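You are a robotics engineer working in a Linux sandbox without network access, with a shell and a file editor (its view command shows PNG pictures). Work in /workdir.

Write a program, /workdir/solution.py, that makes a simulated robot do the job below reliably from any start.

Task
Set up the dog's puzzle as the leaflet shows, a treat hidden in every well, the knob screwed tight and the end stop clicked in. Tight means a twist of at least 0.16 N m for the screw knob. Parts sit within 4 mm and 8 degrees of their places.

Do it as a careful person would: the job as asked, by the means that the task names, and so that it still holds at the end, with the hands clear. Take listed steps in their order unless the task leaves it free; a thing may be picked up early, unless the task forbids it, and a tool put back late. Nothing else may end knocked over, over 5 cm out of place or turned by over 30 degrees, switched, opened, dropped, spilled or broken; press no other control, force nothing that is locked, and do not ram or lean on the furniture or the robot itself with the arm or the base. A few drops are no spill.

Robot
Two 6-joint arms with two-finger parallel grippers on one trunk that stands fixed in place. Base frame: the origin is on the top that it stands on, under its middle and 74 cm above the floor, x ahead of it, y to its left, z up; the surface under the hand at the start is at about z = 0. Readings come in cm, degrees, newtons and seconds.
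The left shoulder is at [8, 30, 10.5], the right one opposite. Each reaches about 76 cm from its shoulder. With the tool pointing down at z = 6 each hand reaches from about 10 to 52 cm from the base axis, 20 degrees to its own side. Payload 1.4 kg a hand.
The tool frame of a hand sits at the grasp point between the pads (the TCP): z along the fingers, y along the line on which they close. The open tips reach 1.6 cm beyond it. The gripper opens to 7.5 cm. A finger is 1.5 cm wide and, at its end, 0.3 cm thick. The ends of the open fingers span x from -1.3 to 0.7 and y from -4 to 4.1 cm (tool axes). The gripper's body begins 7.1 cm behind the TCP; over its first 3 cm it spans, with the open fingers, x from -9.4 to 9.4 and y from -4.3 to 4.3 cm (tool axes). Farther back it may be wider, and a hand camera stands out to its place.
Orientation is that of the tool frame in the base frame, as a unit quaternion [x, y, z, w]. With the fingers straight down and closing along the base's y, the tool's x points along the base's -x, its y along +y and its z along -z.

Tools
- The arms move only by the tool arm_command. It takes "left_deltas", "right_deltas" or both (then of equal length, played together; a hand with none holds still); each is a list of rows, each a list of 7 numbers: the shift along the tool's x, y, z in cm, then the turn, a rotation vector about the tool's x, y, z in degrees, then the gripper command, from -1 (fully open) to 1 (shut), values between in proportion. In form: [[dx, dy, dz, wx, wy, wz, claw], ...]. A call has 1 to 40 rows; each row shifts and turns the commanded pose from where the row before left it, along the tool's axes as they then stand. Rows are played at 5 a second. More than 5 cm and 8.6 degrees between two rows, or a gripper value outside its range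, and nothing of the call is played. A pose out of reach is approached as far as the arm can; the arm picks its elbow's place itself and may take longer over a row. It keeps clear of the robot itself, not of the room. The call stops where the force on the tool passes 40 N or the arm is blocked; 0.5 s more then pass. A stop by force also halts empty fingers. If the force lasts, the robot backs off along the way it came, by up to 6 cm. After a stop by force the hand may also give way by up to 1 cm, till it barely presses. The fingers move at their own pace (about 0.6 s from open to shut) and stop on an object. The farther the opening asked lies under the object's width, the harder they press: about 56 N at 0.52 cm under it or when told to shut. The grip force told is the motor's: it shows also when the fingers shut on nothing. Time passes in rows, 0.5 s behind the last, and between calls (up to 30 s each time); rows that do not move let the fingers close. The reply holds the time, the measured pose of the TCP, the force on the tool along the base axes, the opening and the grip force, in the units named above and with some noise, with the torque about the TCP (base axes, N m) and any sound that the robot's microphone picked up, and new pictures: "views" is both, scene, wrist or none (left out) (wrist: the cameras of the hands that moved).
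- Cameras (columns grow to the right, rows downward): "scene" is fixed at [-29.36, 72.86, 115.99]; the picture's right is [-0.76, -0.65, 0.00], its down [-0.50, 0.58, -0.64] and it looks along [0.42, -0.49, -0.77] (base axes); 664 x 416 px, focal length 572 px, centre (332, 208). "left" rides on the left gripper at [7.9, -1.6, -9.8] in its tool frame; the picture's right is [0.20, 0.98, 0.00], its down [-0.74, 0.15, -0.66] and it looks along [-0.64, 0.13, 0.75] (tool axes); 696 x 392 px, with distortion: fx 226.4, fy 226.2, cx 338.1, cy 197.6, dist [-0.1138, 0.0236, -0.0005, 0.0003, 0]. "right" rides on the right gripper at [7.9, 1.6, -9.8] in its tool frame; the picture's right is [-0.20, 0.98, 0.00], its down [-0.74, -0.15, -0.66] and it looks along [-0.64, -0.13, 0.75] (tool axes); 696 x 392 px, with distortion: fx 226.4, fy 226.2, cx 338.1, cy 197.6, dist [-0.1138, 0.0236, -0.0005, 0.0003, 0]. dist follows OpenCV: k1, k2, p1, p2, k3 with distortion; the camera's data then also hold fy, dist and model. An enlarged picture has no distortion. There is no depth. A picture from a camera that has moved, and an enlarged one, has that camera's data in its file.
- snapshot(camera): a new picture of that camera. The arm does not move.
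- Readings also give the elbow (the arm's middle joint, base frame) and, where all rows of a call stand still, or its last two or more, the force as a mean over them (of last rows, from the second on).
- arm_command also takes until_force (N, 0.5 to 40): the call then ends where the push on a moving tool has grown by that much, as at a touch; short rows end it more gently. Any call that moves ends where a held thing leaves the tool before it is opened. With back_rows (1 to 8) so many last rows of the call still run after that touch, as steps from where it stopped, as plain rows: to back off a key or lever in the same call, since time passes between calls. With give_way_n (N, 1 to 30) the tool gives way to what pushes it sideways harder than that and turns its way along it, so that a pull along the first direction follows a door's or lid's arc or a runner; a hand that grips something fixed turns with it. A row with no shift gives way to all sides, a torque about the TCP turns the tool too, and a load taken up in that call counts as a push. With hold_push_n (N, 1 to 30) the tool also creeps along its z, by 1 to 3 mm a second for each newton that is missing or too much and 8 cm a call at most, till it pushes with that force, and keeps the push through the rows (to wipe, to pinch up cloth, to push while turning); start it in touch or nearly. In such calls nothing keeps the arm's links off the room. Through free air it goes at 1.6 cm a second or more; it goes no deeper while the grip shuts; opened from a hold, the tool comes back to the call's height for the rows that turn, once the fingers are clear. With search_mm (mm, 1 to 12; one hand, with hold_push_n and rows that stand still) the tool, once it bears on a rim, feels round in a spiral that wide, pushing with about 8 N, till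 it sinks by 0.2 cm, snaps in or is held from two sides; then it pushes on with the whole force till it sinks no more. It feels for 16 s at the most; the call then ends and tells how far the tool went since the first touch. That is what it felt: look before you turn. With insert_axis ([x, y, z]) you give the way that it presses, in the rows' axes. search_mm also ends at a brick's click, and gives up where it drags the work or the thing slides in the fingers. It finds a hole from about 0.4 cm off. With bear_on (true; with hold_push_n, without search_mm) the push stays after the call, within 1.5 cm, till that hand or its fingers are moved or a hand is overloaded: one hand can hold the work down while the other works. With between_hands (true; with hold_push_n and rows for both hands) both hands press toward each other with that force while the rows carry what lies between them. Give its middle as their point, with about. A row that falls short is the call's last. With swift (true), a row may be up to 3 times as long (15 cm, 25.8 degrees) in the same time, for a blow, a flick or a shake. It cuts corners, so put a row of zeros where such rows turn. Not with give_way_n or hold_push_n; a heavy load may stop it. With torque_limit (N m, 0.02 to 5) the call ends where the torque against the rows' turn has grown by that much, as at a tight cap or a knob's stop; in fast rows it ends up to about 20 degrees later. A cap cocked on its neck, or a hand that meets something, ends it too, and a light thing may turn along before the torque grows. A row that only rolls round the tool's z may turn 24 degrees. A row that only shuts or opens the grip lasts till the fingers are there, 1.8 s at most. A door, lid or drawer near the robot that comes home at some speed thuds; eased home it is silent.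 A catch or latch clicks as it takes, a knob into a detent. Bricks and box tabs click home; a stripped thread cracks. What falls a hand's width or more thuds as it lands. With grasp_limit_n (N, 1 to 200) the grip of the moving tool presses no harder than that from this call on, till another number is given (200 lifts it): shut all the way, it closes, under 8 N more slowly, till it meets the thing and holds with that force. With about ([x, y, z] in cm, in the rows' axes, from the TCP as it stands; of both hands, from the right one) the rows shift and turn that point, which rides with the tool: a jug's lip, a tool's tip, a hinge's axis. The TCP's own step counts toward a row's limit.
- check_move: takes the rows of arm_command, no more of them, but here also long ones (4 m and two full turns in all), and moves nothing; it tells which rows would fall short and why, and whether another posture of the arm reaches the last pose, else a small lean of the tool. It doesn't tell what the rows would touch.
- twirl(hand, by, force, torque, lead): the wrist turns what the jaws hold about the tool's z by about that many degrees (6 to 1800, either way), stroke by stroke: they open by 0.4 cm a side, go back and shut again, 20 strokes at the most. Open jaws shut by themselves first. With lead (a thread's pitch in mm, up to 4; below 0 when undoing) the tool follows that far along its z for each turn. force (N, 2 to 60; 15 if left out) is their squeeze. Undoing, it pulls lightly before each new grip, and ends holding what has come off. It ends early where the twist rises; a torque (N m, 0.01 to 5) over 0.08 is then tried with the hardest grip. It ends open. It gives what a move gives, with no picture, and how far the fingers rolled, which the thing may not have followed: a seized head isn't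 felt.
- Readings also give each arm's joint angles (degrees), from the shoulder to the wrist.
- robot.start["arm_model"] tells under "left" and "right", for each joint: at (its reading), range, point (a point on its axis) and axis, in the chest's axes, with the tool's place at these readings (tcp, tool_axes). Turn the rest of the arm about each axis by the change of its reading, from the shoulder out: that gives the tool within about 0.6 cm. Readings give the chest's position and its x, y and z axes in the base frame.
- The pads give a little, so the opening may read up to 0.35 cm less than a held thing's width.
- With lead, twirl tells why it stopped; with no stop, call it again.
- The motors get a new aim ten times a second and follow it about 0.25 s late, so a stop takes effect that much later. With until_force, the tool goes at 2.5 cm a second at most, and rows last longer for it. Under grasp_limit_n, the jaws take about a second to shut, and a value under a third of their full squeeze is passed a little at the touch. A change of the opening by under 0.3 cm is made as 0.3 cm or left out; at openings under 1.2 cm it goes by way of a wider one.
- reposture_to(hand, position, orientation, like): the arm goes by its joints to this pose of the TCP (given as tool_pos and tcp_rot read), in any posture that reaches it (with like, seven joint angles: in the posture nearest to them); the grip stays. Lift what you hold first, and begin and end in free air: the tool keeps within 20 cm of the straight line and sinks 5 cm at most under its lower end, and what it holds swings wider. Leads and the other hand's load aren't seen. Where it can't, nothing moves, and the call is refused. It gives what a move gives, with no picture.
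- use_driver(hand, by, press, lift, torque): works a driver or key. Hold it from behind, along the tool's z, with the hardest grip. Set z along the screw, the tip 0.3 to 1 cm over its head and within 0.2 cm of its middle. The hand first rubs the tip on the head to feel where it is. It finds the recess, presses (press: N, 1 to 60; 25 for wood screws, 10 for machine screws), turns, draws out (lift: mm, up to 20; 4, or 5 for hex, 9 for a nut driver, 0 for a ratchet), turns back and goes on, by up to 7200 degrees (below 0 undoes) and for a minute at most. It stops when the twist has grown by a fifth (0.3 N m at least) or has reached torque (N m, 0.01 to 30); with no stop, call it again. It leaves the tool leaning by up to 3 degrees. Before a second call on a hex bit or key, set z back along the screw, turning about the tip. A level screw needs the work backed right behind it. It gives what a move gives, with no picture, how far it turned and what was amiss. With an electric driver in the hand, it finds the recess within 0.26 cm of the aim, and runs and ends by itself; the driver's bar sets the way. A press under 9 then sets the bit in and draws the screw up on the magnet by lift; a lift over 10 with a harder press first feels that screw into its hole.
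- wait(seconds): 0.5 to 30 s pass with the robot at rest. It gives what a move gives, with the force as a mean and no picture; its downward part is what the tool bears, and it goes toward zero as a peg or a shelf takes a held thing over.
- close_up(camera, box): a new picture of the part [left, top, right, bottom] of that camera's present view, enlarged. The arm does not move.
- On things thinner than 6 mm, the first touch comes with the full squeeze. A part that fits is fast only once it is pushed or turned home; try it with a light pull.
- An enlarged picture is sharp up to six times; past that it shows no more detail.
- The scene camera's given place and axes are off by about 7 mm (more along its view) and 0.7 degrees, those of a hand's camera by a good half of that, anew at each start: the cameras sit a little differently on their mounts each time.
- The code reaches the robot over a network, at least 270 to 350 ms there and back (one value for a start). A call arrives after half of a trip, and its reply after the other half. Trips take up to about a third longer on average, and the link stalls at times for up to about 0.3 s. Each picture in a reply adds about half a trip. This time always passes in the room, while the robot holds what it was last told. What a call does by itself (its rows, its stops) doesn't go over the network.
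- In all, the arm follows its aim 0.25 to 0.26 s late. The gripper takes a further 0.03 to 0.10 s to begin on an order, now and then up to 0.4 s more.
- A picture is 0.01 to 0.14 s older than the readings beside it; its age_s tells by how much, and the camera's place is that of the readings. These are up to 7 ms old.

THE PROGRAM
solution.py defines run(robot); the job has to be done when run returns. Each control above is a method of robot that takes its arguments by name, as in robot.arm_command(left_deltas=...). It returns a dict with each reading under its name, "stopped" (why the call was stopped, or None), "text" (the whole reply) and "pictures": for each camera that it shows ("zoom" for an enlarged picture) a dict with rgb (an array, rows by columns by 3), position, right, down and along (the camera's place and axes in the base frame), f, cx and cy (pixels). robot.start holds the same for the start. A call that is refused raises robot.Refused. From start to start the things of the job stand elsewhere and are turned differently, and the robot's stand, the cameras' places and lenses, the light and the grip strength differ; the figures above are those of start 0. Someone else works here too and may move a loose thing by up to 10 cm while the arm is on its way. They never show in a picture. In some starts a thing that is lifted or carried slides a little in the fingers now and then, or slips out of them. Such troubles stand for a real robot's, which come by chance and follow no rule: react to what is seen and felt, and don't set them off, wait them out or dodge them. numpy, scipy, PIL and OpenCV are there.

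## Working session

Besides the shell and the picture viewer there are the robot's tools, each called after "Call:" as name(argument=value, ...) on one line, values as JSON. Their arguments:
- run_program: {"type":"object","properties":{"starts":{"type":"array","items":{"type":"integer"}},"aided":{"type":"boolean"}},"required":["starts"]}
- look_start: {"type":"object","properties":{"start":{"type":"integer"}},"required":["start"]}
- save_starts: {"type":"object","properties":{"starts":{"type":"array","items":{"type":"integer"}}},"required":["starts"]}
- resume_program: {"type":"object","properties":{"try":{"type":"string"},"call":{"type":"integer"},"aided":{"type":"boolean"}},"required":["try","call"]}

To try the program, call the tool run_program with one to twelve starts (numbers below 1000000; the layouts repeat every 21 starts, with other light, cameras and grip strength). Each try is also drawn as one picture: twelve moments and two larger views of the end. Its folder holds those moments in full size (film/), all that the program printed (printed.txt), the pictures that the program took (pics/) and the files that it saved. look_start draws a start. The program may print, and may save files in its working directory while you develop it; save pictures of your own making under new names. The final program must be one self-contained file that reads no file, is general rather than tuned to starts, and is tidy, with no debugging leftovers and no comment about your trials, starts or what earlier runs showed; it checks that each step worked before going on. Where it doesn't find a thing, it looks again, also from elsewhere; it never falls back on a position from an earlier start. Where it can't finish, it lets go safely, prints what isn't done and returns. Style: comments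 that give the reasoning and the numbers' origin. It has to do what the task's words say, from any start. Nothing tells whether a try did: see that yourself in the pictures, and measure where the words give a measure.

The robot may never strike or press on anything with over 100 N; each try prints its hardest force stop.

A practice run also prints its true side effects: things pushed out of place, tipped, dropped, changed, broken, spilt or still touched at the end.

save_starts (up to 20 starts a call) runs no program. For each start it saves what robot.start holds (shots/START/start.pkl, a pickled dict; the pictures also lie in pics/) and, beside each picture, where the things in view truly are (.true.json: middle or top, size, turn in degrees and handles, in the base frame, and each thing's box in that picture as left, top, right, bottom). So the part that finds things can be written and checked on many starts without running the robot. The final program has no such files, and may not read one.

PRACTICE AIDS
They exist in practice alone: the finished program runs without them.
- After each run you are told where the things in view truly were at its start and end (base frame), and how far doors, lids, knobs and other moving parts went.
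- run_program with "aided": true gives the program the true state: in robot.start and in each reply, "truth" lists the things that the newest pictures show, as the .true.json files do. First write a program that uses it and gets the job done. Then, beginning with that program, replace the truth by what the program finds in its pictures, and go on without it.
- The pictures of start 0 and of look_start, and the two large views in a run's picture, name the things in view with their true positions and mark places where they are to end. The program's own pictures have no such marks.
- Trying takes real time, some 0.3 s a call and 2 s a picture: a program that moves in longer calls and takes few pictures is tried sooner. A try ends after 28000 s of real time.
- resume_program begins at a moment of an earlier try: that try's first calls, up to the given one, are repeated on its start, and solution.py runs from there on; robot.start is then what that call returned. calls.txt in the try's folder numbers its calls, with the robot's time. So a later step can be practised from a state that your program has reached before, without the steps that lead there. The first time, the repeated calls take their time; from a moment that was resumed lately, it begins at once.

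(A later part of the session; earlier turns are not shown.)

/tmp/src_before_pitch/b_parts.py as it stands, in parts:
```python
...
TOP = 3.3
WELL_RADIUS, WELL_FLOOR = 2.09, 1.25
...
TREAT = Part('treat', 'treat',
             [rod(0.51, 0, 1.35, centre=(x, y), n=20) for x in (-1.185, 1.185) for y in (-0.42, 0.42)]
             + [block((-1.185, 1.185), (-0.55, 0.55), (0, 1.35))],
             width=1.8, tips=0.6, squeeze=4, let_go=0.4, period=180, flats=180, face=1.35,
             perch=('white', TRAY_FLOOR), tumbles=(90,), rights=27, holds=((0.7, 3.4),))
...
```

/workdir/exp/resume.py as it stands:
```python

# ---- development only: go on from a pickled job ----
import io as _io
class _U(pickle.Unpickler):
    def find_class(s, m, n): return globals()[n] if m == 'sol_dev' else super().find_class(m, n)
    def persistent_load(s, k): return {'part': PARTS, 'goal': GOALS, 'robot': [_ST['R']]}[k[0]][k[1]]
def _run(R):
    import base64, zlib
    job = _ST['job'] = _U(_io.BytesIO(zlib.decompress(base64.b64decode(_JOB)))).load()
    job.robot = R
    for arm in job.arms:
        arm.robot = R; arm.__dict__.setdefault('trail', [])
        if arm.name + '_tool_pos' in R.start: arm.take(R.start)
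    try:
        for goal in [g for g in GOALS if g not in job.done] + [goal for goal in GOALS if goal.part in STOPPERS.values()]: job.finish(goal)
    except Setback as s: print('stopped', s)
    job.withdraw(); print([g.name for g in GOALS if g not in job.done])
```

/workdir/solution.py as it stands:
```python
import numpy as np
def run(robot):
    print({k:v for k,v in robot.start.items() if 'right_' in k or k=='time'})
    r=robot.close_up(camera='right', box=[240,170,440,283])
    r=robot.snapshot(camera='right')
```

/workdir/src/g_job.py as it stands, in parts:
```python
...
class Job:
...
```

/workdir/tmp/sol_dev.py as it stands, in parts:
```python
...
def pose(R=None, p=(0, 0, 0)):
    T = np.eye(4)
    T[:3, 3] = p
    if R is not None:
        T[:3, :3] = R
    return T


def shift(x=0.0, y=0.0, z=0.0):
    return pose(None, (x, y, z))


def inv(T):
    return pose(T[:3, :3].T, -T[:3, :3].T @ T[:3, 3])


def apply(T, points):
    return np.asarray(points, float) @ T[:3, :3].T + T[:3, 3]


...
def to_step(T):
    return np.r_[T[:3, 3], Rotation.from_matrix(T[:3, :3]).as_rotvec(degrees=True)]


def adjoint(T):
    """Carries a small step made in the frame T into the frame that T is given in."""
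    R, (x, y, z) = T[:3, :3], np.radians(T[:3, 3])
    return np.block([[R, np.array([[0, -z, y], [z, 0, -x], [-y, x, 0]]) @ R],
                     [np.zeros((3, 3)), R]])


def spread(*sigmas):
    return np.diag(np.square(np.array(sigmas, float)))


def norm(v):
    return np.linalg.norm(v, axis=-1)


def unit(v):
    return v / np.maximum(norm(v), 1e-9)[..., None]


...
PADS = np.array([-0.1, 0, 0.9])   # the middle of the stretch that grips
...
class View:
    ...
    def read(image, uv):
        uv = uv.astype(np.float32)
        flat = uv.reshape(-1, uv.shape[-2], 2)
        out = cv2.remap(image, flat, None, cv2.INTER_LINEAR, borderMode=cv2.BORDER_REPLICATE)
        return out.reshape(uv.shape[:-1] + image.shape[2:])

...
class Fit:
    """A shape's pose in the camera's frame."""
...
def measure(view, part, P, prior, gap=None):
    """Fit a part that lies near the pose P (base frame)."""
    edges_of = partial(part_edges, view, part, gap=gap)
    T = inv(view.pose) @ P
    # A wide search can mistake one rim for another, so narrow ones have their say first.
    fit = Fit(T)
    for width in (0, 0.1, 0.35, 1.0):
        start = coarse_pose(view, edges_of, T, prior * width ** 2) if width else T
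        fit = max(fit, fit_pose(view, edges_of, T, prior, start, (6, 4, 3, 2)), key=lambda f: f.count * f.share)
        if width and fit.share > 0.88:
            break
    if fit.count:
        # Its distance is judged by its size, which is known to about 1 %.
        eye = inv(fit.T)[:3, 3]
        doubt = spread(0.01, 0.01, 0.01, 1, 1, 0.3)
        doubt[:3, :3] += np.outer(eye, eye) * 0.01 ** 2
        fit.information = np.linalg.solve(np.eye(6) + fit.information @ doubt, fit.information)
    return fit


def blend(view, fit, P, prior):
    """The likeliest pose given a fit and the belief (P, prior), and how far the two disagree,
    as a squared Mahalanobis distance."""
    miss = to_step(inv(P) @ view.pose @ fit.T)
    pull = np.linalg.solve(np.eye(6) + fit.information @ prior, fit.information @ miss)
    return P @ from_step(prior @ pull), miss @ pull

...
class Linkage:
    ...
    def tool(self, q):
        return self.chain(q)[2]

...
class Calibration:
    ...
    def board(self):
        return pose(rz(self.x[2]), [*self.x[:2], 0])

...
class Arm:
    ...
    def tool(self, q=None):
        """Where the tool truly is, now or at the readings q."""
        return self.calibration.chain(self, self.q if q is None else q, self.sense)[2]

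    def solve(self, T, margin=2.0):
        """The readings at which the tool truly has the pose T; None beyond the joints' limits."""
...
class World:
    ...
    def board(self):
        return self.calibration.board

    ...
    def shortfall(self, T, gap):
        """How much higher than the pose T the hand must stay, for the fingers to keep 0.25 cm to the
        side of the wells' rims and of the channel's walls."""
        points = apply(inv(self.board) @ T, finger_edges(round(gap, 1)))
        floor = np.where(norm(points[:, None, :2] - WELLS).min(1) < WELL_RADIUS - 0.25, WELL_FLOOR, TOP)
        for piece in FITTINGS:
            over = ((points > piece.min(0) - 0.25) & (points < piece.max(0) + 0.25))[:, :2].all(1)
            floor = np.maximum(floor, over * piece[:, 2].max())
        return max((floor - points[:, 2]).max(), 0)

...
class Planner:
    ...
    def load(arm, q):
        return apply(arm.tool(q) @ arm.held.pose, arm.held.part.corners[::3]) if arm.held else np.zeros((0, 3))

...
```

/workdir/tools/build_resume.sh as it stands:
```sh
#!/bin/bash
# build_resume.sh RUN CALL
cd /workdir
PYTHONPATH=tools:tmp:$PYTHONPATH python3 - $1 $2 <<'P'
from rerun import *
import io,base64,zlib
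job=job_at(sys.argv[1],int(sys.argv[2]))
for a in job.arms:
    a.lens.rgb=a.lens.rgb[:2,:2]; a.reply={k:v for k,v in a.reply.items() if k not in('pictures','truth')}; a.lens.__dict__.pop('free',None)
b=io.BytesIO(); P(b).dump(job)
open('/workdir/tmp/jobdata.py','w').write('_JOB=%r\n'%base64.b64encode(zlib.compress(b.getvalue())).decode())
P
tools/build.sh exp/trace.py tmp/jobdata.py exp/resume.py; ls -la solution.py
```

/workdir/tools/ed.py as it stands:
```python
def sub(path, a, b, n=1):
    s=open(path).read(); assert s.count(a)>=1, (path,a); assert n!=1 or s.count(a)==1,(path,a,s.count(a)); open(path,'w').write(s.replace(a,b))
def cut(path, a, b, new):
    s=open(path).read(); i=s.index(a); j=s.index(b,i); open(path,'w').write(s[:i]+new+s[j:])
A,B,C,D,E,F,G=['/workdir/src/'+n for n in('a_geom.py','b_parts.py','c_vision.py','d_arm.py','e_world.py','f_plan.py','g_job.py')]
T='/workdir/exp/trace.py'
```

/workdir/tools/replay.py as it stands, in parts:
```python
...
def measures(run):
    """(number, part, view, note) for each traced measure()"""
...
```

```bash
cd /workdir && grep "BIAS\|SETBACK\|SEAT" runs/042_start28/dbg.txt | cut -c1-200; grep "measure.*treat" runs/042_start28/dbg.txt | cut -c1-200 | head -24
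```

```text
[10 194] BIAS right z 6.0 treat [-0.01 -0.64  0.01] well [ 0.12 -0.74  0.  ] rel [-0.12  0.1   0.01] tilt 0 in hand [ 0.1  -0.03  1.92]
[15 201] BIAS right z 2.7 treat [ 0.08 -0.64 -0.06] well [ 0.12 -0.74  0.  ] rel [-0.03  0.1  -0.06] tilt 4 in hand [ 0.14 -0.03  1.89]
[21 208]     SEAT treat in well 1 True [0.17 0.14 0.08 0.46 0.09 0.05]
[32 236] BIAS right z 5.5 treat [-0.2  -0.45 -0.25] well [ 0.04 -0.69  0.  ] rel [-0.24  0.24 -0.25] tilt 0 in hand [-0.21 -0.04  2.07]
[38 245] BIAS right z 2.4 treat [-0.11 -0.59 -0.21] well [ 0.04 -0.69  0.  ] rel [-0.15  0.11 -0.21] tilt 0 in hand [-0.09 -0.03  2.  ]
[44 251]     SEAT treat in well 2 True [0.03 0.09 0.07 0.19 0.52 0.14]
[54 282] BIAS right z 5.2 treat [ 0.02 -0.65  0.04] well [ 0.04 -0.78  0.  ] rel [-0.03  0.13  0.04] tilt 0 in hand [ 0.34 -0.02  2.19]
[60 291] BIAS right z 2.6 treat [ 0.07 -0.51 -0.05] well [ 0.04 -0.78  0.  ] rel [ 0.03  0.27 -0.05] tilt 0 in hand [ 0.38 -0.01  2.22]
[66 297]     SEAT treat in well 3 True [0.18 0.15 0.   0.41 0.49 1.61]
[78 327] BIAS right z 5.1 treat [-0.3  -0.75 -0.34] well [ 0.01 -0.89  0.  ] rel [-0.31  0.14 -0.34] tilt 1 in hand [-0.37 -0.05  1.98]
[82 333] BIAS right z 2.4 treat [-0.17 -0.77 -0.18] well [ 0.02 -0.89  0.  ] rel [-0.19  0.11 -0.18] tilt 1 in hand [-0.24 -0.05  1.91]
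[88 339]     SEAT treat in well 4 True [0.15 0.22 0.   0.49 2.05 0.05]
[98 366] BIAS right z 5.5 treat [-0.03 -0.88  0.04] well [ 0.03 -0.94  0.  ] rel [-0.06  0.07  0.04] tilt 0 in hand [-0.18 -0.01  2.07]
[104 374] BIAS right z 2.2 treat [ 0.07 -0.81 -0.01] well [ 0.01 -0.95  0.  ] rel [ 0.06  0.13 -0.01] tilt 1 in hand [-0.04  0.01  2.14]
[110 381]     SEAT treat in well 5 True [0.06 0.09 0.02 0.31 1.72 0.92]
[121 406] BIAS right z 5.4 treat [-0.02 -0.72 -0.11] well [ 0.13 -0.87  0.  ] rel [-0.14  0.15 -0.11] tilt 0 in hand [-0.36 -0.02  2.19]
[127 415] BIAS right z 2.5 treat [ 0.08 -0.77 -0.1 ] well [ 0.12 -0.88  0.  ] rel [-0.03  0.1  -0.1 ] tilt 0 in hand [-0.27  0.    2.2 ]
[133 422]     SEAT treat in well 6 True [0.07 0.04 0.1  0.03 0.57 0.26]
[144 447] BIAS right z 5.5 treat [-0.02 -0.89 -0.16] well [ 0.13 -0.94  0.  ] rel [-0.15  0.05 -0.16] tilt 0 in hand [-0.23 -0.03  2.06]
[148 453] BIAS right z 2.5 treat [ 0.1  -0.83 -0.13] well [ 0.13 -0.94  0.  ] rel [-0.03  0.1  -0.13] tilt 0 in hand [-0.13 -0.01  2.04]
[155 461]     SEAT treat in well 7 True [0.08 0.15 0.1  0.11 0.24 0.89]
[166 490] BIAS right z 5.6 treat [ 0.03 -0.89 -0.35] well [ 0.12 -1.    0.  ] rel [-0.09  0.11 -0.35] tilt 0 in hand [-0.49 -0.04  2.12]
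[169 495] BIAS right z 2.3 treat [-0.1  -0.99 -0.31] well [ 0.11 -1.    0.  ] rel [-0.21  0.01 -0.31] tilt 0 in hand [-0.53 -0.04  2.07]
[175 502]     SEAT treat in well 8 True [0.16 0.17 0.2  0.71 1.41 3.43]
[3 177]     measure #1 treat 163/170 step [-0.02  0.02 -0.22 -0.09 -0.04  1.83] z 0.18 vs truth (array([-1.14, -0.09, -0.24]), -1.2, 0)
[10 194]     measure #2 treat 63/71 step [ 0.02  0.04  0.32 -0.05 -3.01 -0.06] z 6.01 vs truth (array([-0.75,  0.02, -0.02]), -0.7, 0)
[15 201]     measure #3 treat 50/61 step [ 0.13 -0.02  0.09 -0.07 -0.41 -0.58] z 2.73 vs truth (array([-0.74, -0.16,  0.  ]), -1.2, 4)
[21 208]     measure #4 treat 70/77 step [ 0.14 -0.14 -0.12 -0.7   0.14  0.06] z 1.13 vs truth (array([-0.68, -0.06, -0.09]), -0.5, 0)
[24 217]     measure #5 treat 153/162 step [-0.04  0.02 -0.24 -0.02 -0.    0.86] z 0.16 vs truth (array([-1.31, -0.14, -0.26]), -0.1, 0)
[32 236]     measure #6 treat 70/89 step [-0.22  0.06 -0.04  0.11  2.14 -0.02] z 5.34 vs truth (array([-0.59,  0.28, -0.39]), -1.0, 0)
[38 245]     measure #7 treat 51/65 step [ 0.32 -0.06  0.33 -0.23 -1.37  0.1 ] z 2.65 vs truth (array([-0.75, -0.06,  0.03]), -0.6, 0)
[44 251]     measure #8 treat 74/92 step [-0.01 -0.08 -0.15  0.3   0.87 -0.12] z 1.10 vs truth (array([-0.65,  0.05, -0.12]), -0.7, 0)
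[47 263]     measure #9 treat 138/157 step [-0.07 -0.03 -0.06 -0.02 -0.03  2.34] z 0.34 vs truth (array([-1.29, -0.03, -0.08]), -0.7, 0)
[54 282]     measure #10 treat 76/90 step [-0.19  0.03 -0.01 -0.02 -2.06 -0.14] z 5.07 vs truth (array([-0.8 ,  0.1 , -0.06]), -1.0, 0)
[60 291]     measure #11 treat 61/68 step [ 0.01 -0.   -0.06 -0.16  0.98 -0.41] z 2.54 vs truth (array([-0.61, -0.03, -0.08]), -2.0, 0)
[66 297]     measure #12 treat 74/89 step [-0.21 -0.15 -0.03 -0.64 -0.72 -1.63] z 1.22 vs truth (array([-0.78, -0.06, -0.01]), -1.2, 0)
[69 307]     measure #13 treat 158/166 step [-0.02  0.02 -0.22 -0.08 -0.01  6.37] z 0.18 vs truth (array([-1.22, -0.13, -0.24]), -0.6, 0)
[78 327]     measure #14 treat 70/84 step [-0.24  0.06 -0.05  0.22  2.62  0.38] z 4.96 vs truth (array([-0.86,  0.34, -0.46]), -0.8, 1)
[82 333]     measure #15 treat 40/59 step [ 0.31 -0.04  0.33 -0.14 -0.89 -0.49] z 2.67 vs truth (array([-0.91, -0.02,  0.05]), -1.0, 1)
[88 339]     measure #16 treat 60/76 step [ 0.16 -0.23  0.03  0.77  3.13  0.06] z 1.28 vs truth (array([-0.9 , -0.1 ,  0.06]), -0.5, 0)
[91 349]     measure #17 treat 141/150 step [-0.02  0.02 -0.17  0.01 -0.01 -0.64] z 0.23 vs truth (array([-1.38, -0.13, -0.2 ]), -0.6, 0)
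[98 366]     measure #18 treat 59/89 step [-0.11  0.01  0.15  0.22  3.88 -0.15] z 5.50 vs truth (array([-1.  , -0.05,  0.07]), -1.5, 0)
[104 374]     measure #19 treat 46/70 step [ 0.2  -0.04 -0.05  0.18 -3.03  1.26] z 2.23 vs truth (array([-0.96, -0.13,  0.  ]), -0.3, 1)
[110 381]     measure #20 treat 75/98 step [-0.05 -0.09  0.05  0.5   2.63 -0.92] z 1.30 vs truth (array([-0.94, -0.02,  0.07]), -0.5, 0)
[113 390]     measure #21 treat 145/150 step [-0.02  0.02 -0.16 -0.04  0.01 -0.83] z 0.24 vs truth (array([-1.25, -0.14, -0.19]), -0.8, 0)
[121 406]     measure #22 treat 80/90 step [-0.35  0.06 -0.36  0.35  2.27 -0.33] z 5.06 vs truth (array([-0.8 ,  0.21, -0.47]), -1.2, 0)
[127 415]     measure #23 treat 58/75 step [ 0.18 -0.04  0.13 -0.15 -0.94  1.05] z 2.61 vs truth (array([-0.89, -0.19, -0.02]), -0.6, 0)
[133 422]     measure #24 treat 95/107 step [-0.13  0.06 -0.23 -0.06 -0.8  -0.26] z 1.02 vs truth (array([-0.87, -0.04, -0.2 ]), -0.9, 0)
```

```bash
cd /workdir; grep -n "FOLLOW\|SAID\|stop" runs/042_start28/dbg.txt | cut -c1-330 | head; grep -n "FOLLOW\|SAID" runs/030_start28/dbg.txt | cut -c1-330 | head -5; python3 - <<'P'
import cv2,numpy as np
ims=[]
for n in (2,6,10,14,18,22):
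    im=cv2.imread('runs/042_start28/dbg/%03d.jpg'%n); h,w=im.shape[:2]
    ims.append(cv2.resize(im[h-260:, w//2-150:w//2+150],None,fx=1.5,fy=1.5))
cv2.imwrite('tmp/a.png',np.vstack([np.hstack(ims[:3]),np.hstack(ims[3:])]))
P
grep -l "treat.*vs truth (array" runs/*/dbg.txt | tr '\n' ' '
```

```text
192:[151 458]     SAID {'stopped': 'stopped in row 2 (right hand): the force on the tool passed its limit at 40 N (the readings are from after the stop); the commanded pose is now the measured one', 'stopped in row 2 (right hand)': 'the force on the tool passed its limit at 40 N (the readings are from after the stop); the comman
252:[217 533]     FOLLOW {'rest': 3, 'free': False} tool [3.22 4.88 6.57] [-0. -1. 15.] 
277:[238 571]     FOLLOW {'rest': 3, 'free': False} tool [9.35 5.06 6.26] [-2. -1. 14.] 
302:[257 609]     FOLLOW {'rest': 3, 'free': False} tool [15.64  4.68  6.33] [ 2. -1. 14.] 
353:[306 727]     FOLLOW {'rest': 3, 'free': False} tool [ 5.1  -4.75  6.59] [-1. -7.  0.] 
382:[333 779]     FOLLOW {'rest': 3, 'free': False} tool [10.57 -4.83  6.5 ] [-2. -5.  0.] 
runs/010_start0/dbg.txt runs/011_start0/dbg.txt runs/011_start1/dbg.txt runs/011_start2/dbg.txt runs/013_start0/dbg.txt runs/013_start1/dbg.txt runs/013_start3/dbg.txt runs/013_start4/dbg.txt runs/013_start5/dbg.txt runs/013_start6/dbg.txt runs/015_start10/dbg.txt runs/015_start11/dbg.txt runs/015_start13/dbg.txt runs/015_start2/dbg.txt runs/015_start4/dbg.txt runs/015_start7/dbg.txt runs/015_start8/dbg.txt runs/015_start9/dbg.txt runs/019_start0/dbg.txt runs/019_start12/dbg.txt runs/019_start13/dbg.txt runs/019_start3/dbg.txt runs/019_start4/dbg.txt runs/019_start7/dbg.txt runs/019_start8/dbg.txt runs/019_start9/dbg.txt runs/020_start12/dbg.txt runs/020_start13/dbg.txt runs/020_start14/dbg.txt runs/020_start15/dbg.txt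 runs/020_start16/dbg.txt runs/020_start17/dbg.txt runs/020_start19/dbg.txt runs/020_start3/dbg.txt runs/020_start7/dbg.txt runs/022_start14/dbg.txt runs/022_start15/dbg.txt runs/022_start16/dbg.txt runs/022_start18/dbg.txt runs/022_start33/dbg.txt runs/022_start34/dbg.txt runs/026_start22/dbg.txt runs/026_start23/dbg.txt runs/026_start26/dbg.txt runs/026_start27/dbg.txt runs/026_start31/dbg.txt runs/026_start32/dbg.txt runs/026_start35/dbg.txt runs/026_start37/dbg.txt runs/029_start0/dbg.txt runs/029_start2/dbg.txt runs/029_start5/dbg.txt runs/029_start8/dbg.txt runs/042_start28/dbg.txt 
```

View /workdir/tmp/a.png

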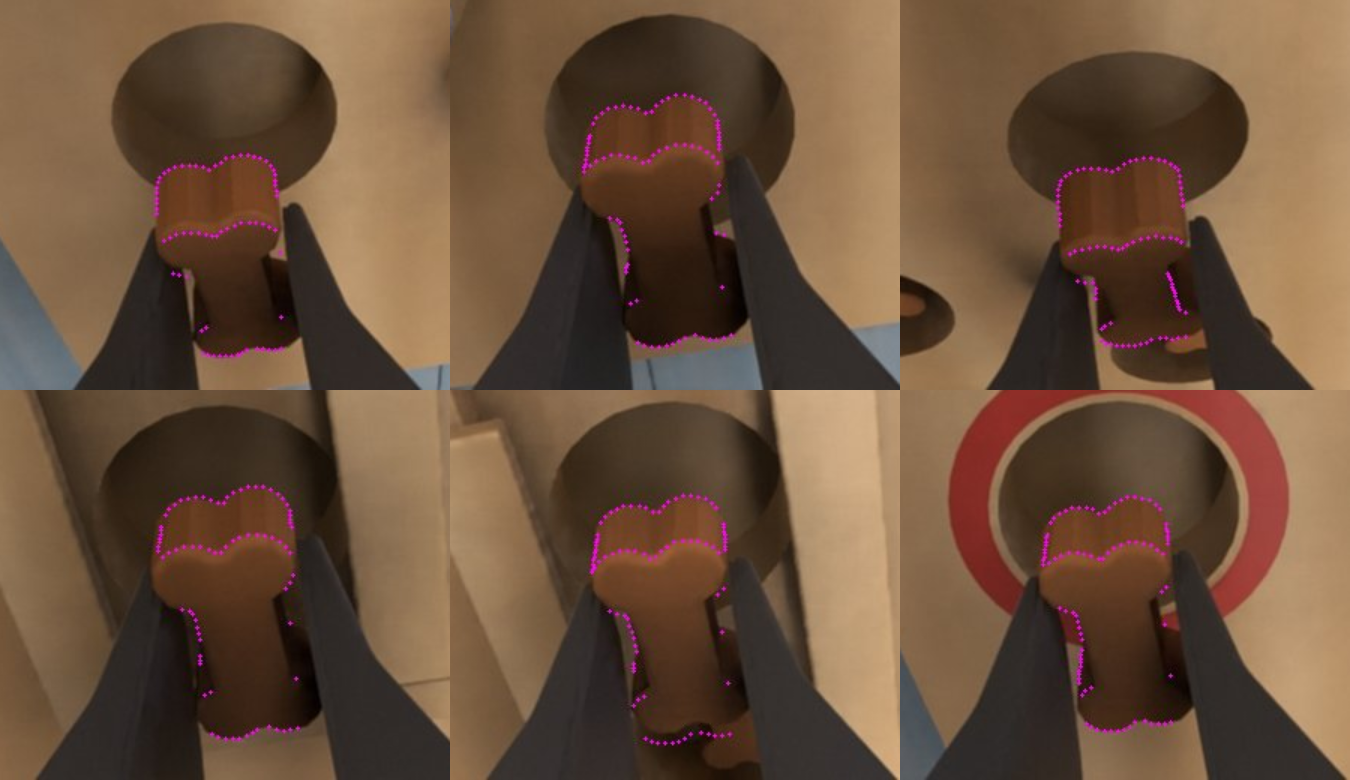

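```bash
cd /workdir && sed -n 178,202p runs/042_start28/dbg.txt | cut -c1-260; PYTHONPATH=tools:tmp:$PYTHONPATH python3 - <<'P'
import pickle,numpy as np
L=[x for x in pickle.load(open('runs/042_start28/log.pkl','rb')) if x[0]!='note']
for i in range(146,155):
    n,k,r=L[i]
    print(i,n,{a:(np.round(b,2).tolist() if 'deltas' in a else b) for a,b in k.items()})
    print('    ',{a:b for a,b in r.items() if a.startswith('right') and 'joint' not in a and 'elbow' not in a}, [ (t['centre'],t['tilt']) for t in r.get('truth',[]) if 'treat' in t['name'] and abs(t['centre'][0]-30.8)<1 and abs(t['centre'][1]+20.3)<1])
P
```

```text
[143 447]     update 237/254 surprise 0.2 [-0.   -0.01  0.   -0.    0.01  0.03]
[144 447]     see_board None
[144 447]     measure #26 treat 67/88 step [-0.29  0.06 -0.28  0.1   2.21  0.07] z 5.19 vs truth (array([-0.96,  0.15, -0.44]), -0.9, 0)
[144 447]     blend [-0.13  0.03 -0.03  0.03  0.43  0.11] surprise 9.1
[144 447] BIAS right z 5.5 treat [-0.02 -0.89 -0.16] well [ 0.13 -0.94  0.  ] rel [-0.15  0.05 -0.16] tilt 0 in hand [-0.23 -0.03  2.06]
[146 451]     align [ 0.05  0.01 -0.01]
[147 453]     sink to 2.40 got 2.48 off [-0.07 -0.06] F [0. 0. 1.] gap 1.85
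[147 453]     RIM treat 3.3 missed 0 IN [ 0.05 -0.07]
[148 453]     see_board None
[148 453]     measure #27 treat 53/67 step [ 0.22 -0.04  0.17 -0.14 -1.24  0.82] z 2.63 vs truth (array([-0.95, -0.21,  0.  ]), -0.7, 0)
[148 453]     blend [ 0.1  -0.02  0.02 -0.02 -0.26  0.78] surprise 4.1
[148 453] BIAS right z 2.5 treat [ 0.1  -0.83 -0.13] well [ 0.13 -0.94  0.  ] rel [-0.03  0.1  -0.13] tilt 0 in hand [-0.13 -0.01  2.04]
[149 455]     sink to 1.77 got 1.78 off [-0.02 -0.04] F [-1. -0.  1.] gap 1.85
[149 455]     release at [9.37 5.15 1.78] [-1. -0.  1.]
[151 458]     SAID {'stopped': 'stopped in row 2 (right hand): the force on the tool passed its limit at 40 N (the readings are from after the stop); the commanded pose is now the measured one', 'stopped in row 2 (right hand)': 'the force on the tool passed it
[152 459]     grip (2.25,) gap 2.31 force 0.1
[154 461]     update 250/271 surprise 0.7 [ 0.   -0.03 -0.    0.    0.02  0.03]
[155 461]     see_board None
[155 461]     measure #28 treat 66/84 step [ 0.02 -0.14 -0.21  0.15 -0.32 -0.89] z 1.04 vs truth (array([-1.  , -0.1 , -0.18]), -1.5, 0)
[155 461]     blend [ 0.08 -0.15 -0.1   0.11 -0.24 -0.89] surprise 1.3
[155 461]     SEAT treat in well 7 True [0.08 0.15 0.1  0.11 0.24 0.89]
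[155 461] GOAL treat in well 8
[155 461]   plan treat [ 16.6 -41.1   0.4] tilt 0 ('right', 'cost 2.9 lean -15') None
[157 472]     update 100/105 surprise 2.0 [ 0.   -0.08 -0.01  0.   -0.02  0.04]
[158 472]     measure #29 treat 130/142 step [-0.09  0.02 -0.25 -0.01 -0.   -3.61] z 0.15 vs truth (array([-1.17, -0.12, -0.27]), -0.6, 0)
146 arm_command {'right_deltas': [[-0.43, -0.33, -0.26, 0.4, -0.95, 0.07, 1.0], [0.0, 0.0, 0.0, 0.0, 0.0, 0.0, 1.0]]}
     {'right_tool_pos': [30.55, -19.66, 5.75], 'right_tcp_rot': [0.714, -0.7, 0.008, -0.027], 'right_contact_force': [-1.1, -1.9, -0.5], 'right_torque': [0.03, 0.03, 0.05], 'right_finger_gap': 1.85, 'right_grasp_force': 6.4} [([30.8, -20.3, 4.4], 0)]
147 arm_command {'right_deltas': [[0.23, 0.4, 0.57, -0.65, 0.38, 0.02, 1.0], [0.01, 0.03, 0.25, -0.02, 0.01, 0.02, 1.0], [0.01, 0.03, 0.25, -0.02, 0.01, 0.02, 1.0], [0.01, 0.03, 0.25, -0.02, 0.01, 0.02, 1.0], [0.01, 0.03, 0.25, -0.02, 0.01, 0.02, 1.0], [0.0, 0.0, 0.0, 0.0, 0.0, 0.0, 1.0]]}
     {'right_tool_pos': [30.41, -19.72, 4.59], 'right_tcp_rot': [0.713, -0.7, 0.009, -0.028], 'right_contact_force': [0.4, 0.1, 1.1], 'right_torque': [0.0, 0.03, -0.02], 'right_finger_gap': 1.85, 'right_grasp_force': 5.7} [([30.7, -20.4, 3.3], 0)]
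148 close_up {'camera': 'right', 'box': [230, 101, 444, 221]}
     {} [([30.7, -20.4, 3.3], 0)]
149 arm_command {'right_deltas': [[0.04, 0.06, 0.15, 0.2, -0.11, 0.24, 1.0], [-0.03, -0.0, 0.25, -0.09, -0.07, 0.28, 1.0], [-0.03, -0.0, 0.25, -0.09, -0.07, 0.28, 1.0], [0.0, 0.0, 0.0, 0.0, 0.0, 0.0, 1.0]]}
     {'right_tool_pos': [30.45, -19.68, 3.87], 'right_tcp_rot': [0.71, -0.704, 0.007, -0.029], 'right_contact_force': [-1.1, -0.4, 0.9], 'right_torque': [-0.03, -0.03, 0.04], 'right_finger_gap': 1.85, 'right_grasp_force': 6.1} [([30.7, -20.3, 2.6], 0)]
150 arm_command {'right_deltas': [[-0.01, -0.04, -0.07, 0.16, -0.08, -0.27, 1.0], [0.0, 0.0, 0.0, 0.0, 0.0, 0.0, 1.0]]}
     {'right_tool_pos': [30.45, -19.67, 3.85], 'right_tcp_rot': [0.71, -0.704, 0.007, -0.028], 'right_contact_force': [-0.2, 0.9, 0.7], 'right_torque': [-0.03, -0.02, -0.02], 'right_finger_gap': 1.85, 'right_grasp_force': 6.2} [([30.7, -20.3, 2.5], 0)]
151 arm_command {'right_deltas': [[0.0, 0.0, 0.0, 0.0, 0.0, 0.0, 0.4], [0.0, 0.0, 0.0, 0.0, 0.0, 0.0, 0.4]]}
     {'right_tool_pos': [30.66, -19.77, 4.0], 'right_tcp_rot': [0.71, -0.704, 0.012, -0.03], 'right_contact_force': [0.2, 0.2, -0.7], 'right_mean force': [-0.18, -0.08, 3.7], 'right_torque': [-0.04, -0.02, -0.03], 'right_finger_gap': 2.24, 'right_grasp_force': 0.0} [([30.8, -20.3, 1.9], 0)]
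152 arm_command {'right_deltas': [[0.0, 0.0, 0.0, 0.0, 0.0, 0.0, 0.4], [0.0, 0.0, 0.0, 0.0, 0.0, 0.0, 0.4]]}
     {'right_tool_pos': [30.66, -19.76, 3.99], 'right_tcp_rot': [0.71, -0.704, 0.012, -0.03], 'right_contact_force': [-0.5, 1.1, 0.7], 'right_mean force': [-0.14, 0.05, 0.56], 'right_torque': [-0.03, 0.03, 0.01], 'right_finger_gap': 2.31, 'right_grasp_force': 0.1} [([30.8, -20.3, 1.9], 0)]
153 arm_command {'right_deltas': [[-0.11, -0.27, -2.21, 0.51, -0.3, 0.0, 0.4], [-0.03, -0.12, -1.85, 0.01, -0.0, -0.0, 0.4], [0.0, 0.0, 0.0, 0.0, 0.0, 0.0, 0.4], [0.0, 0.0, 0.0, 0.0, 0.0, 0.0, 0.4]]}
     {'right_tool_pos': [30.52, -19.86, 7.51], 'right_tcp_rot': [0.71, -0.704, 0.01, -0.028], 'right_contact_force': [-0.3, 0.1, -1.6], 'right_mean force': [-0.09, 0.15, -2.36], 'right_torque': [0.01, -0.05, -0.01], 'right_finger_gap': 2.31, 'right_grasp_force': 0.0} [([30.8, -20.3, 1.9], 0)]
154 snapshot {'camera': 'right'}
     {} [([30.8, -20.3, 1.9], 0)]
```

```bash
cd /workdir && ls tools; grep -l "'measure'" tools/* | head; cat tools/remeasure.py 2>/dev/null | head -60; cat exp/rec.py; ls -la runs/026_start22/log.pkl runs/020_start13/log.pkl
```

```text
brief.sh
build.sh
build_resume.sh
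dev.py
ed.py
inwell.py
logio.py
mont.py
moved.py
replay.py
replay_pics.py
rerun.py
verify.py
tools/replay.py
import pickle, cv2
PARTS = [TREAT, *STOPPERS.values(), *SLIDES.values(), END_STOP, SPACER, DISC, KNOB, PEG]
class Rec:
    """development only: records every call and reply"""
    def __init__(s, robot):
        s.r = robot; s.start = robot.start; s.Refused = robot.Refused; s.log = [('start', {}, s._pack(robot.start))]
    def _pack(s, r):
        if not isinstance(r, dict): return r
        d = dict(r)
        if d.get('pictures'):
            d['pictures'] = {k: {**{a: b for a, b in p.items() if a != 'rgb'}, 'png': cv2.imencode('.png', p['rgb'])[1].tobytes()} for k, p in d['pictures'].items()}
        return d
    def __getattr__(s, n):
        f = getattr(s.r, n)
        def g(**k):
            r = f(**k); s.log.append((n, k, s._pack(r))); return r
        return g
    def note(s, tag, **k):
        s.log.append(('note', dict(k, tag=tag), None))
    def save(s):
        pickle.dump(s.log, open('log.pkl', 'wb'))
-rw-r--r-- 1 agent agent 59849828 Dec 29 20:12 runs/020_start13/log.pkl
-rw-r--r-- 1 agent agent 53102950 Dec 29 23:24 runs/026_start22/log.pkl
```

```bash
cd /workdir && cat tools/replay.py tools/logio.py; cat tools/dev.py | head -30
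```

```text
from dev import *
import types
def views_of(run,upto=None):
    """calibrated views of a run's log"""
    L=load(run); fix=lambda r:dict(r,pictures={k:unpack(p) for k,p in (r.get('pictures') or {}).items()})
    st=fix(L[0][2]); W=World(); R=types.SimpleNamespace(start=st); arms={n:Arm(R,n,W.calibration) for n in('left','right')}
    for n,a in arms.items(): a.find_fingers(a.view(st['pictures'][n]))
    truth=[]; V=[]; scenes=[]
    for n,k,r in L[:upto]:
        if n=='note': continue
        r=fix(r)
        for t in r.get('truth') or []:
            if 'centre' in t and not any(t['name']==u['name'] and norm(np.subtract(t['centre'],u['centre']))<.3 for u in truth): truth.append(t)
        if n=='start': continue
        for name,a in arms.items():
            if name+'_deltas' in k: a.take(r)
            if name in r['pictures']: V.append(a.view(r['pictures'][name]))
        if 'scene' in r['pictures']: scenes.append(View(r['pictures']['scene']))
    b=[t for t in truth if 'board' in t['name']]
    if b: W.calibration.reset_board(*b[0]['centre'][:2],b[0]['yaw'],.05)
    else: any(W.search_board(v,2) for v in scenes+V)
    for v in sorted(V,key=lambda v:-v.sees(apply(W.board,W.FEATURES.point)).sum()): W.see_board(v.arm.locate(v))
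    for v in V: v.arm.locate(v)
    return W,arms,V,scenes,truth
def measures(run):
    """(number, part, view, note) for each traced measure()"""
    L=load(run); out=[]; pic=None; n=1
    for name,k,r in L:
        if r and r.get('pictures'): pic=list(r['pictures'].values())[-1]; truth=r.get('truth')
        if name=='note' and k['tag']=='measure':
            v=View(unpack(pic),k['white']); v.pose=k['pose']; v.mount=k['mount']; v.gap=k['vgap']
            v.blocked=[apply(inv(v.mount),p) for p in fingers(v.gap)+hand_body(v.gap)]
            if k.get('sunk'): v.sunk=partial(World.sunk,types.SimpleNamespace(board=k['board']),v)
            n+=1; out.append((k.get('n',n),PARTS[k['part']],v,dict(k,truth=truth)))
    return out
def overlay(v,part,T,gap,k=2,pad=25,reach=5):
    e=part_edges(v,part,T,gap); uv,nrm=edge_pixels(v,e,T); off,good=find_edges(v,e,uv,nrm,reach)
    im=cv2.resize(np.clip(v.rgb*1.15,0,255).astype(np.uint8),None,fx=k,fy=k,interpolation=cv2.INTER_CUBIC)
    for u,n_,o,g in zip(uv,nrm,off,good):
        a=((u+.5)*k).astype(int); b=((u+n_*o*1+.5)*k).astype(int)
        cv2.circle(im,tuple(map(int,a)),1,(255,0,255) if g else (255,0,0),-1)
        if g: cv2.circle(im,tuple(map(int,b)),1,(0,255,0),-1)
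    lo=np.clip(uv.min(0)-pad,0,v.size).astype(int)*k; hi=np.clip(uv.max(0)+pad,0,v.size).astype(int)*k
    return im[lo[1]:hi[1],lo[0]:hi[0]]
import pickle,cv2,numpy as np
def unpack(p):
    p=dict(p)
    if 'png' in p: p['rgb']=cv2.imdecode(np.frombuffer(p.pop('png'),np.uint8),1)
    return p
def load(run):
    return pickle.load(open(f'/workdir/runs/{run}/log.pkl','rb'))
def pics(L,cam):
    return [(i,r,unpack(r['pictures'][cam])) for i,(n,k,r) in enumerate(L) if r and r.get('pictures') and cam in r['pictures']]
def proj(p,P):
    d=np.asarray(P,float)-p['position']; z=d@p['along']; x=d@p['right']/z; y=d@p['down']/z
    if 'dist' in p:
        k1,k2,p1,p2,k3=p['dist']; r=x*x+y*y; g=1+k1*r+k2*r*r+k3*r**3
        x,y=x*g+2*p1*x*y+p2*(r+2*x*x), y*g+p1*(r+2*y*y)+2*p2*x*y
    return np.stack([p['cx']+p['f']*x,p['cy']+p.get('fy',p['f'])*y],-1)
import sys,glob,types
sys.path[:0]=['/workdir/tools','/workdir/exp']
from logio import *
_src=''.join(open(f).read() for f in sorted(glob.glob('/workdir/src/*.py')))
open('/workdir/tmp/sol_dev.py','w').write(_src+'PARTS = [TREAT, *STOPPERS.values(), *SLIDES.values(), END_STOP, SPACER, DISC, KNOB, PEG]\n')
sys.path.insert(0,'/workdir/tmp')
import sol_dev as S
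from sol_dev import *
np.set_printoptions(suppress=True,linewidth=170,precision=3)
def draw(view,edges,T,k=1,col=(255,0,255),im=None):
    if im is None: im=cv2.resize(view.rgb.astype(np.uint8),None,fx=k,fy=k,interpolation=cv2.INTER_CUBIC)
    for u in view.pixels(apply(T,edges.point)):
        cv2.circle(im,(int((u[0]+.5)*k),int((u[1]+.5)*k)),1 if k>2 else 0,col,-1)
    return im
def sheet(ims,cols,out='/workdir/tmp/a.png'):
    h=max(i.shape[0] for i in ims);w=max(i.shape[1] for i in ims)
    M=np.zeros((h*((len(ims)+cols-1)//cols),w*cols,3),np.uint8)
    for n,i in enumerate(ims): M[n//cols*h:n//cols*h+i.shape[0],n%cols*w:n%cols*w+i.shape[1]]=i
    cv2.imwrite(out,M[...,::-1])
def zooms(run):
    """(note, View with true pose) for each noted close-up"""
    L=load(run); out=[]
    for i,(n,k,r) in enumerate(L):
        if n=='note' and i+1<len(L) and L[i+1][0]=='close_up':
            v=View(unpack(L[i+1][2]['pictures']['zoom']),k.get('white'))
            if 'pose' in k: v.pose=k['pose']
            v.box=L[i+1][1]['box']; out.append((k,v))
    return out
def label(im,t):
    im=np.ascontiguousarray(im.astype(np.uint8)); cv2.putText(im,t,(4,14),0,.5,(255,0,0),1); return im
```

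```bash
cd /workdir && cat > tmp/hold_eval.py <<'P'
from replay import *
import os,pickle
out=[]
for run in sorted(os.listdir('/workdir/runs')):
    if run[:3] not in('022','026','029','042'): continue
    try: M=measures(run)
    except Exception as e: print(run,e); continue
    for n,part,v,k in M:
        if part is not TREAT or k['gap'] is None or not k['truth'] or 'board' not in k: continue
        b=[t for t in k['truth'] if 'board' in t['name']]
        if not b: continue
        B=pose(rz(b[0]['yaw']),[*b[0]['centre'][:2],0])
        c=[apply(k['board']@inv(B),t['centre']) for t in k['truth'] if 'treat' in t['name']]
        mid=apply(k['P'],[0,0,.675]); c=min(c,key=lambda c:norm(c-mid))
        if norm(c-mid)>1.5 or mid[2]<2.5: continue
        v.sunk=partial(World.sunk,types.SimpleNamespace(board=k['board']),v)
        fit=measure(v,TREAT,k['P'],k['prior'],k['gap'])
        out.append(dict(run=run,n=n,P=k['P'],T=fit.T,I=fit.information,share=fit.share,pose=v.pose,mount=v.mount,true=c,prior=k['prior']))
    print(run,len(out),flush=True)
pickle.dump(out,open('/workdir/tmp/hold_eval.pkl','wb'))
P
PYTHONPATH=tools:tmp:$PYTHONPATH timeout 560 python3 tmp/hold_eval.py
```

```text
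022_start14 8
022_start15 16
022_start16 24
022_start18 32
022_start33 40
022_start34 48
026_start22 56
026_start23 64
026_start26 72
026_start27 80
026_start31 88
026_start32 96
026_start35 104
026_start37 112
029_start0 114
029_start2 116
029_start5 118
029_start8 120
042_start28 136
```

```bash
cd /workdir && cat > tmp/hold_eval2.py <<'P'
from dev import *
import pickle
D=pickle.load(open('/workdir/tmp/hold_eval.pkl','rb'))
def err(d,P):
    e=apply(P,[0,0,.675])-d['true']; u=unit((d['pose'][:3,3]-d['true'])*[1,1,0]); ax=d['P'][:3,0]*np.sign(d['P'][:3,0]@u)
    return [e@ax,e[2]]
def show(name,E):
    E=np.array(E); print('%-22s x %.3f±%.3f [%.2f %.2f]  z %.3f±%.3f [%.2f %.2f]'%(name,E[:,0].mean(),E[:,0].std(),E[:,0].min(),E[:,0].max(),E[:,1].mean(),E[:,1].std(),E[:,1].min(),E[:,1].max()))
for tag,S in(('hover',[d for d in D if d['P'][2,3]>4]),('well',[d for d in D if d['P'][2,3]<=4])):
    print(tag,len(S))
    show('prior',[err(d,d['P']) for d in S]); show('fit',[err(d,d['pose']@d['T']) for d in S])
    for extra in(0,.015,.025,.04,.08):
        E=[];sl=0;EL=[]
        for d in S:
            eye=inv(d['T'])[:3,3]; dd=np.zeros((6,6)); dd[:3,:3]=np.outer(eye,eye)*extra**2
            fit=Fit(d['T'],np.linalg.solve(np.eye(6)+d['I']@dd,d['I'])); v=types.SimpleNamespace(pose=d['pose'])
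            H=inv(d['pose']@inv(d['mount']))@d['P']; A=adjoint(inv(H)@shift(*PADS)); tw=spread(0,0,0,0,0,2)
            firm=A@spread(0.1,0.04,0.08,0.3,0.5,0.3)@A.T+tw
            P,s=blend(v,fit,d['P'],firm); Q=blend(v,fit,d['P'],d['prior'])[0]
            if s>=16: P=Q; sl+=1
            E.append(err(d,P)); EL.append(err(d,Q))
        show('extra %.3f slipped %d'%(extra,sl),E); show('     loose',EL)
P
PYTHONPATH=tools:tmp:$PYTHONPATH python3 tmp/hold_eval2.py
```

```text
hover 128
prior                  x -0.025±0.098 [-0.39 0.19]  z -0.097±0.129 [-0.44 0.26]
fit                    x -0.189±0.127 [-0.62 0.16]  z -0.246±0.159 [-0.50 0.07]
extra 0.000 slipped 7  x -0.104±0.101 [-0.47 0.17]  z -0.110±0.100 [-0.38 0.12]
     loose             x -0.159±0.111 [-0.47 0.13]  z -0.202±0.134 [-0.41 0.06]
extra 0.015 slipped 4  x -0.083±0.096 [-0.40 0.19]  z -0.078±0.102 [-0.40 0.13]
     loose             x -0.124±0.096 [-0.33 0.10]  z -0.151±0.107 [-0.35 0.09]
extra 0.025 slipped 3  x -0.079±0.098 [-0.41 0.20]  z -0.070±0.105 [-0.40 0.14]
     loose             x -0.095±0.087 [-0.33 0.13]  z -0.108±0.091 [-0.30 0.11]
extra 0.040 slipped 3  x -0.075±0.098 [-0.41 0.21]  z -0.065±0.106 [-0.41 0.14]
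     loose             x -0.068±0.083 [-0.32 0.15]  z -0.070±0.082 [-0.29 0.12]
extra 0.080 slipped 2  x -0.075±0.100 [-0.41 0.21]  z -0.063±0.108 [-0.41 0.15]
     loose             x -0.046±0.082 [-0.32 0.18]  z -0.038±0.081 [-0.28 0.14]
well 8
prior                  x -0.172±0.095 [-0.33 -0.05]  z -0.169±0.139 [-0.39 0.05]
fit                    x -0.010±0.073 [-0.18 0.08]  z -0.037±0.097 [-0.27 0.05]
extra 0.000 slipped 0  x -0.098±0.095 [-0.23 0.05]  z -0.158±0.102 [-0.35 -0.02]
     loose             x -0.037±0.068 [-0.19 0.05]  z -0.074±0.086 [-0.29 -0.01]
extra 0.015 slipped 0  x -0.114±0.103 [-0.25 0.05]  z -0.183±0.114 [-0.37 -0.02]
     loose             x -0.067±0.067 [-0.19 0.03]  z -0.116±0.079 [-0.31 -0.04]
extra 0.025 slipped 0  x -0.120±0.107 [-0.26 0.05]  z -0.191±0.118 [-0.37 -0.02]
     loose             x -0.092±0.072 [-0.20 0.01]  z -0.152±0.081 [-0.33 -0.06]
extra 0.040 slipped 0  x -0.123±0.109 [-0.26 0.05]  z -0.195±0.120 [-0.38 -0.02]
     loose             x -0.115±0.078 [-0.22 -0.01]  z -0.184±0.087 [-0.34 -0.08]
extra 0.080 slipped 0  x -0.124±0.110 [-0.27 0.05]  z -0.198±0.122 [-0.38 -0.02]
     loose             x -0.134±0.086 [-0.26 -0.02]  z -0.211±0.096 [-0.36 -0.08]
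```

```bash
cd /workdir && cat > tmp/hold_eval3.py <<'P'
exec(open('/workdir/tmp/hold_eval2.py').read().split("for tag,S")[0])
S=[d for d in D if d['P'][2,3]>4]
for extra in(0.02,.05,.1):
  for tr,pi in((0.1,.5),(0.25,.5),(0.25,1.5),(0.4,3),(0.4,7)):
        E=[];sl=0;pit=[]
        for d in S:
            eye=inv(d['T'])[:3,3]; dd=np.zeros((6,6)); dd[:3,:3]=np.outer(eye,eye)*extra**2
            fit=Fit(d['T'],np.linalg.solve(np.eye(6)+d['I']@dd,d['I'])); v=types.SimpleNamespace(pose=d['pose'])
            H=inv(d['pose']@inv(d['mount']))@d['P']; A=adjoint(inv(H)@shift(*PADS)); tw=spread(0,0,0,0,0,2)
            firm=A@spread(tr,0.04,0.8*tr,0.3,pi,0.3)@A.T+tw
            P,s=blend(v,fit,d['P'],firm)
            if s>=16: P=blend(v,fit,d['P'],d['prior'])[0]; sl+=1
            E.append(err(d,P)); pit.append(to_step(inv(d['P'])@P)[4])
        show('ex %.2f tr %.2f pi %.1f sl %d pitch %.1f'%(extra,tr,pi,sl,np.std(pit)),E)
for d in S:
    if err(d,d['P'])[0]<-.2 or err(d,d['pose']@d['T'])[0]<-.42: print(d['run'],d['n'],np.round(err(d,d['P']),2),np.round(err(d,d['pose']@d['T']),2),to_step(inv(d['P'])@d['pose']@d['T']),round(d['share'],2))
P
PYTHONPATH=tools:tmp:$PYTHONPATH python3 tmp/hold_eval3.py
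```

```text
ex 0.02 tr 0.10 pi 0.5 sl 3 pitch 0.8 x -0.081±0.098 [-0.40 0.20]  z -0.074±0.104 [-0.40 0.13]
ex 0.02 tr 0.25 pi 0.5 sl 2 pitch 0.8 x -0.094±0.091 [-0.36 0.16]  z -0.093±0.086 [-0.32 0.12]
ex 0.02 tr 0.25 pi 1.5 sl 0 pitch 1.6 x -0.089±0.089 [-0.36 0.16]  z -0.093±0.089 [-0.33 0.12]
ex 0.02 tr 0.40 pi 3.0 sl 0 pitch 2.2 x -0.096±0.087 [-0.32 0.14]  z -0.109±0.089 [-0.29 0.11]
ex 0.02 tr 0.40 pi 7.0 sl 0 pitch 2.4 x -0.095±0.087 [-0.32 0.14]  z -0.109±0.090 [-0.29 0.11]
ex 0.05 tr 0.10 pi 0.5 sl 2 pitch 0.8 x -0.076±0.100 [-0.41 0.21]  z -0.065±0.107 [-0.41 0.14]
ex 0.05 tr 0.25 pi 0.5 sl 2 pitch 0.8 x -0.068±0.090 [-0.37 0.19]  z -0.055±0.088 [-0.33 0.13]
ex 0.05 tr 0.25 pi 1.5 sl 0 pitch 1.7 x -0.064±0.089 [-0.36 0.19]  z -0.056±0.090 [-0.34 0.14]
ex 0.05 tr 0.40 pi 3.0 sl 0 pitch 2.2 x -0.055±0.082 [-0.32 0.18]  z -0.048±0.080 [-0.27 0.14]
ex 0.05 tr 0.40 pi 7.0 sl 0 pitch 2.4 x -0.054±0.082 [-0.32 0.18]  z -0.048±0.080 [-0.27 0.14]
ex 0.10 tr 0.10 pi 0.5 sl 2 pitch 0.8 x -0.074±0.100 [-0.41 0.21]  z -0.063±0.108 [-0.41 0.15]
ex 0.10 tr 0.25 pi 0.5 sl 2 pitch 0.8 x -0.062±0.091 [-0.37 0.20]  z -0.046±0.090 [-0.33 0.14]
ex 0.10 tr 0.25 pi 1.5 sl 0 pitch 1.7 x -0.058±0.090 [-0.36 0.20]  z -0.047±0.092 [-0.34 0.14]
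ex 0.10 tr 0.40 pi 3.0 sl 0 pitch 2.2 x -0.043±0.083 [-0.32 0.19]  z -0.031±0.082 [-0.27 0.14]
ex 0.10 tr 0.40 pi 7.0 sl 0 pitch 2.4 x -0.042±0.082 [-0.31 0.19]  z -0.031±0.082 [-0.27 0.15]
022_start18 6 [-0.21 -0.27] [-0.3  -0.34] [ 0.159 -0.073 -0.068 -0.038 -5.42  -0.096] 0.87
026_start22 3 [-0.39 -0.42] [-0.34 -0.31] [-0.027  0.031  0.109  0.079 -2.053  0.694] 0.86
026_start23 8 [-0.04  0.  ] [-0.62 -0.5 ] [ 0.618  0.126 -0.505  0.283 -2.854 -0.387] 0.9
026_start27 3 [-0.31 -0.36] [-0.3  -0.41] [ 0.022  0.05  -0.05   0.203 -2.416  0.074] 0.83
026_start31 3 [-0.01 -0.07] [-0.47 -0.43] [ 0.489  0.055 -0.357  0.137 -2.505  0.368] 0.83
026_start35 3 [-0.28 -0.38] [-0.31 -0.17] [ 0.034 -0.051  0.209 -0.285 -0.443  0.829] 0.9
```

```bash
cd /workdir && PYTHONPATH=tools:$PYTHONPATH python3 - <<'P'
from ed import *
sub(C,"""        # Its distance is judged by its size, which is known to about 1 %.
""","""        # Its distance is judged by its size, which is known to about 1 %; of a held treat so little
        # shows that it is 5 %.
""")
sub(C,"np.outer(eye, eye) * 0.01 ** 2","np.outer(eye, eye) * (0.05 if part is TREAT and gap else 0.01) ** 2")
sub(E,"""        \"\"\"How much higher than the pose T the hand must stay, for the fingers to keep 0.25 cm to the
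        side of the wells' rims and of the channel's walls.\"\"\"""","""        \"\"\"How much higher than the pose T the hand must stay, for the fingers to keep 0.35 cm to the
        side of the wells' rims, and the 0.25 cm that the channel has to spare to the side of its walls.\"\"\"""")
sub(E,"< WELL_RADIUS - 0.25, WELL_FLOOR, TOP)","< WELL_RADIUS - 0.35, WELL_FLOOR, TOP)")
P
cat > exp/pitch.py <<'P'

# ---- development only: treats are let down off the well's middle, so that an end catches the rim; stop after the treats ----
_lo = likeliest_offset; _k = {'n': 0}
def likeliest_offset(misses, weights):
    job = _ST['job']; arm = job.planner.active
    if arm.held.part is TREAT and not misses:
        _k['n'] += 1
        toward = np.sign(arm.tool()[:3, 0] @ job.world.board[:3, 0])
        return np.array([toward * (0.5, -0.75, 0.42, 0, 0.6, -0.65, 0, 0.46, 0.55, 0, -0.7, 0.5, 0, 0, 0, 0)[min(_k['n'] - 1, 15)], 0])
    return _lo(misses, weights)
_fin = Job.finish
Job.finish = lambda job, goal: _fin(job, goal) if goal.part is TREAT else None
P
grep -n "shortfall" src/*.py; tools/build_resume.sh 035_start43 35 && cat exp/pitch.py >> solution.py
```

```text
src/e_world.py:193:    def shortfall(self, T, gap):
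src/f_plan.py:83:            short = self.world.shortfall(T, gap)
src/g_job.py:509:            foot += self.world.shortfall(self.tool_for(arm, P, foot), arm.gap + part.let_go)
-rw-r--r-- 1 agent agent 883841 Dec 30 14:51 solution.py
```

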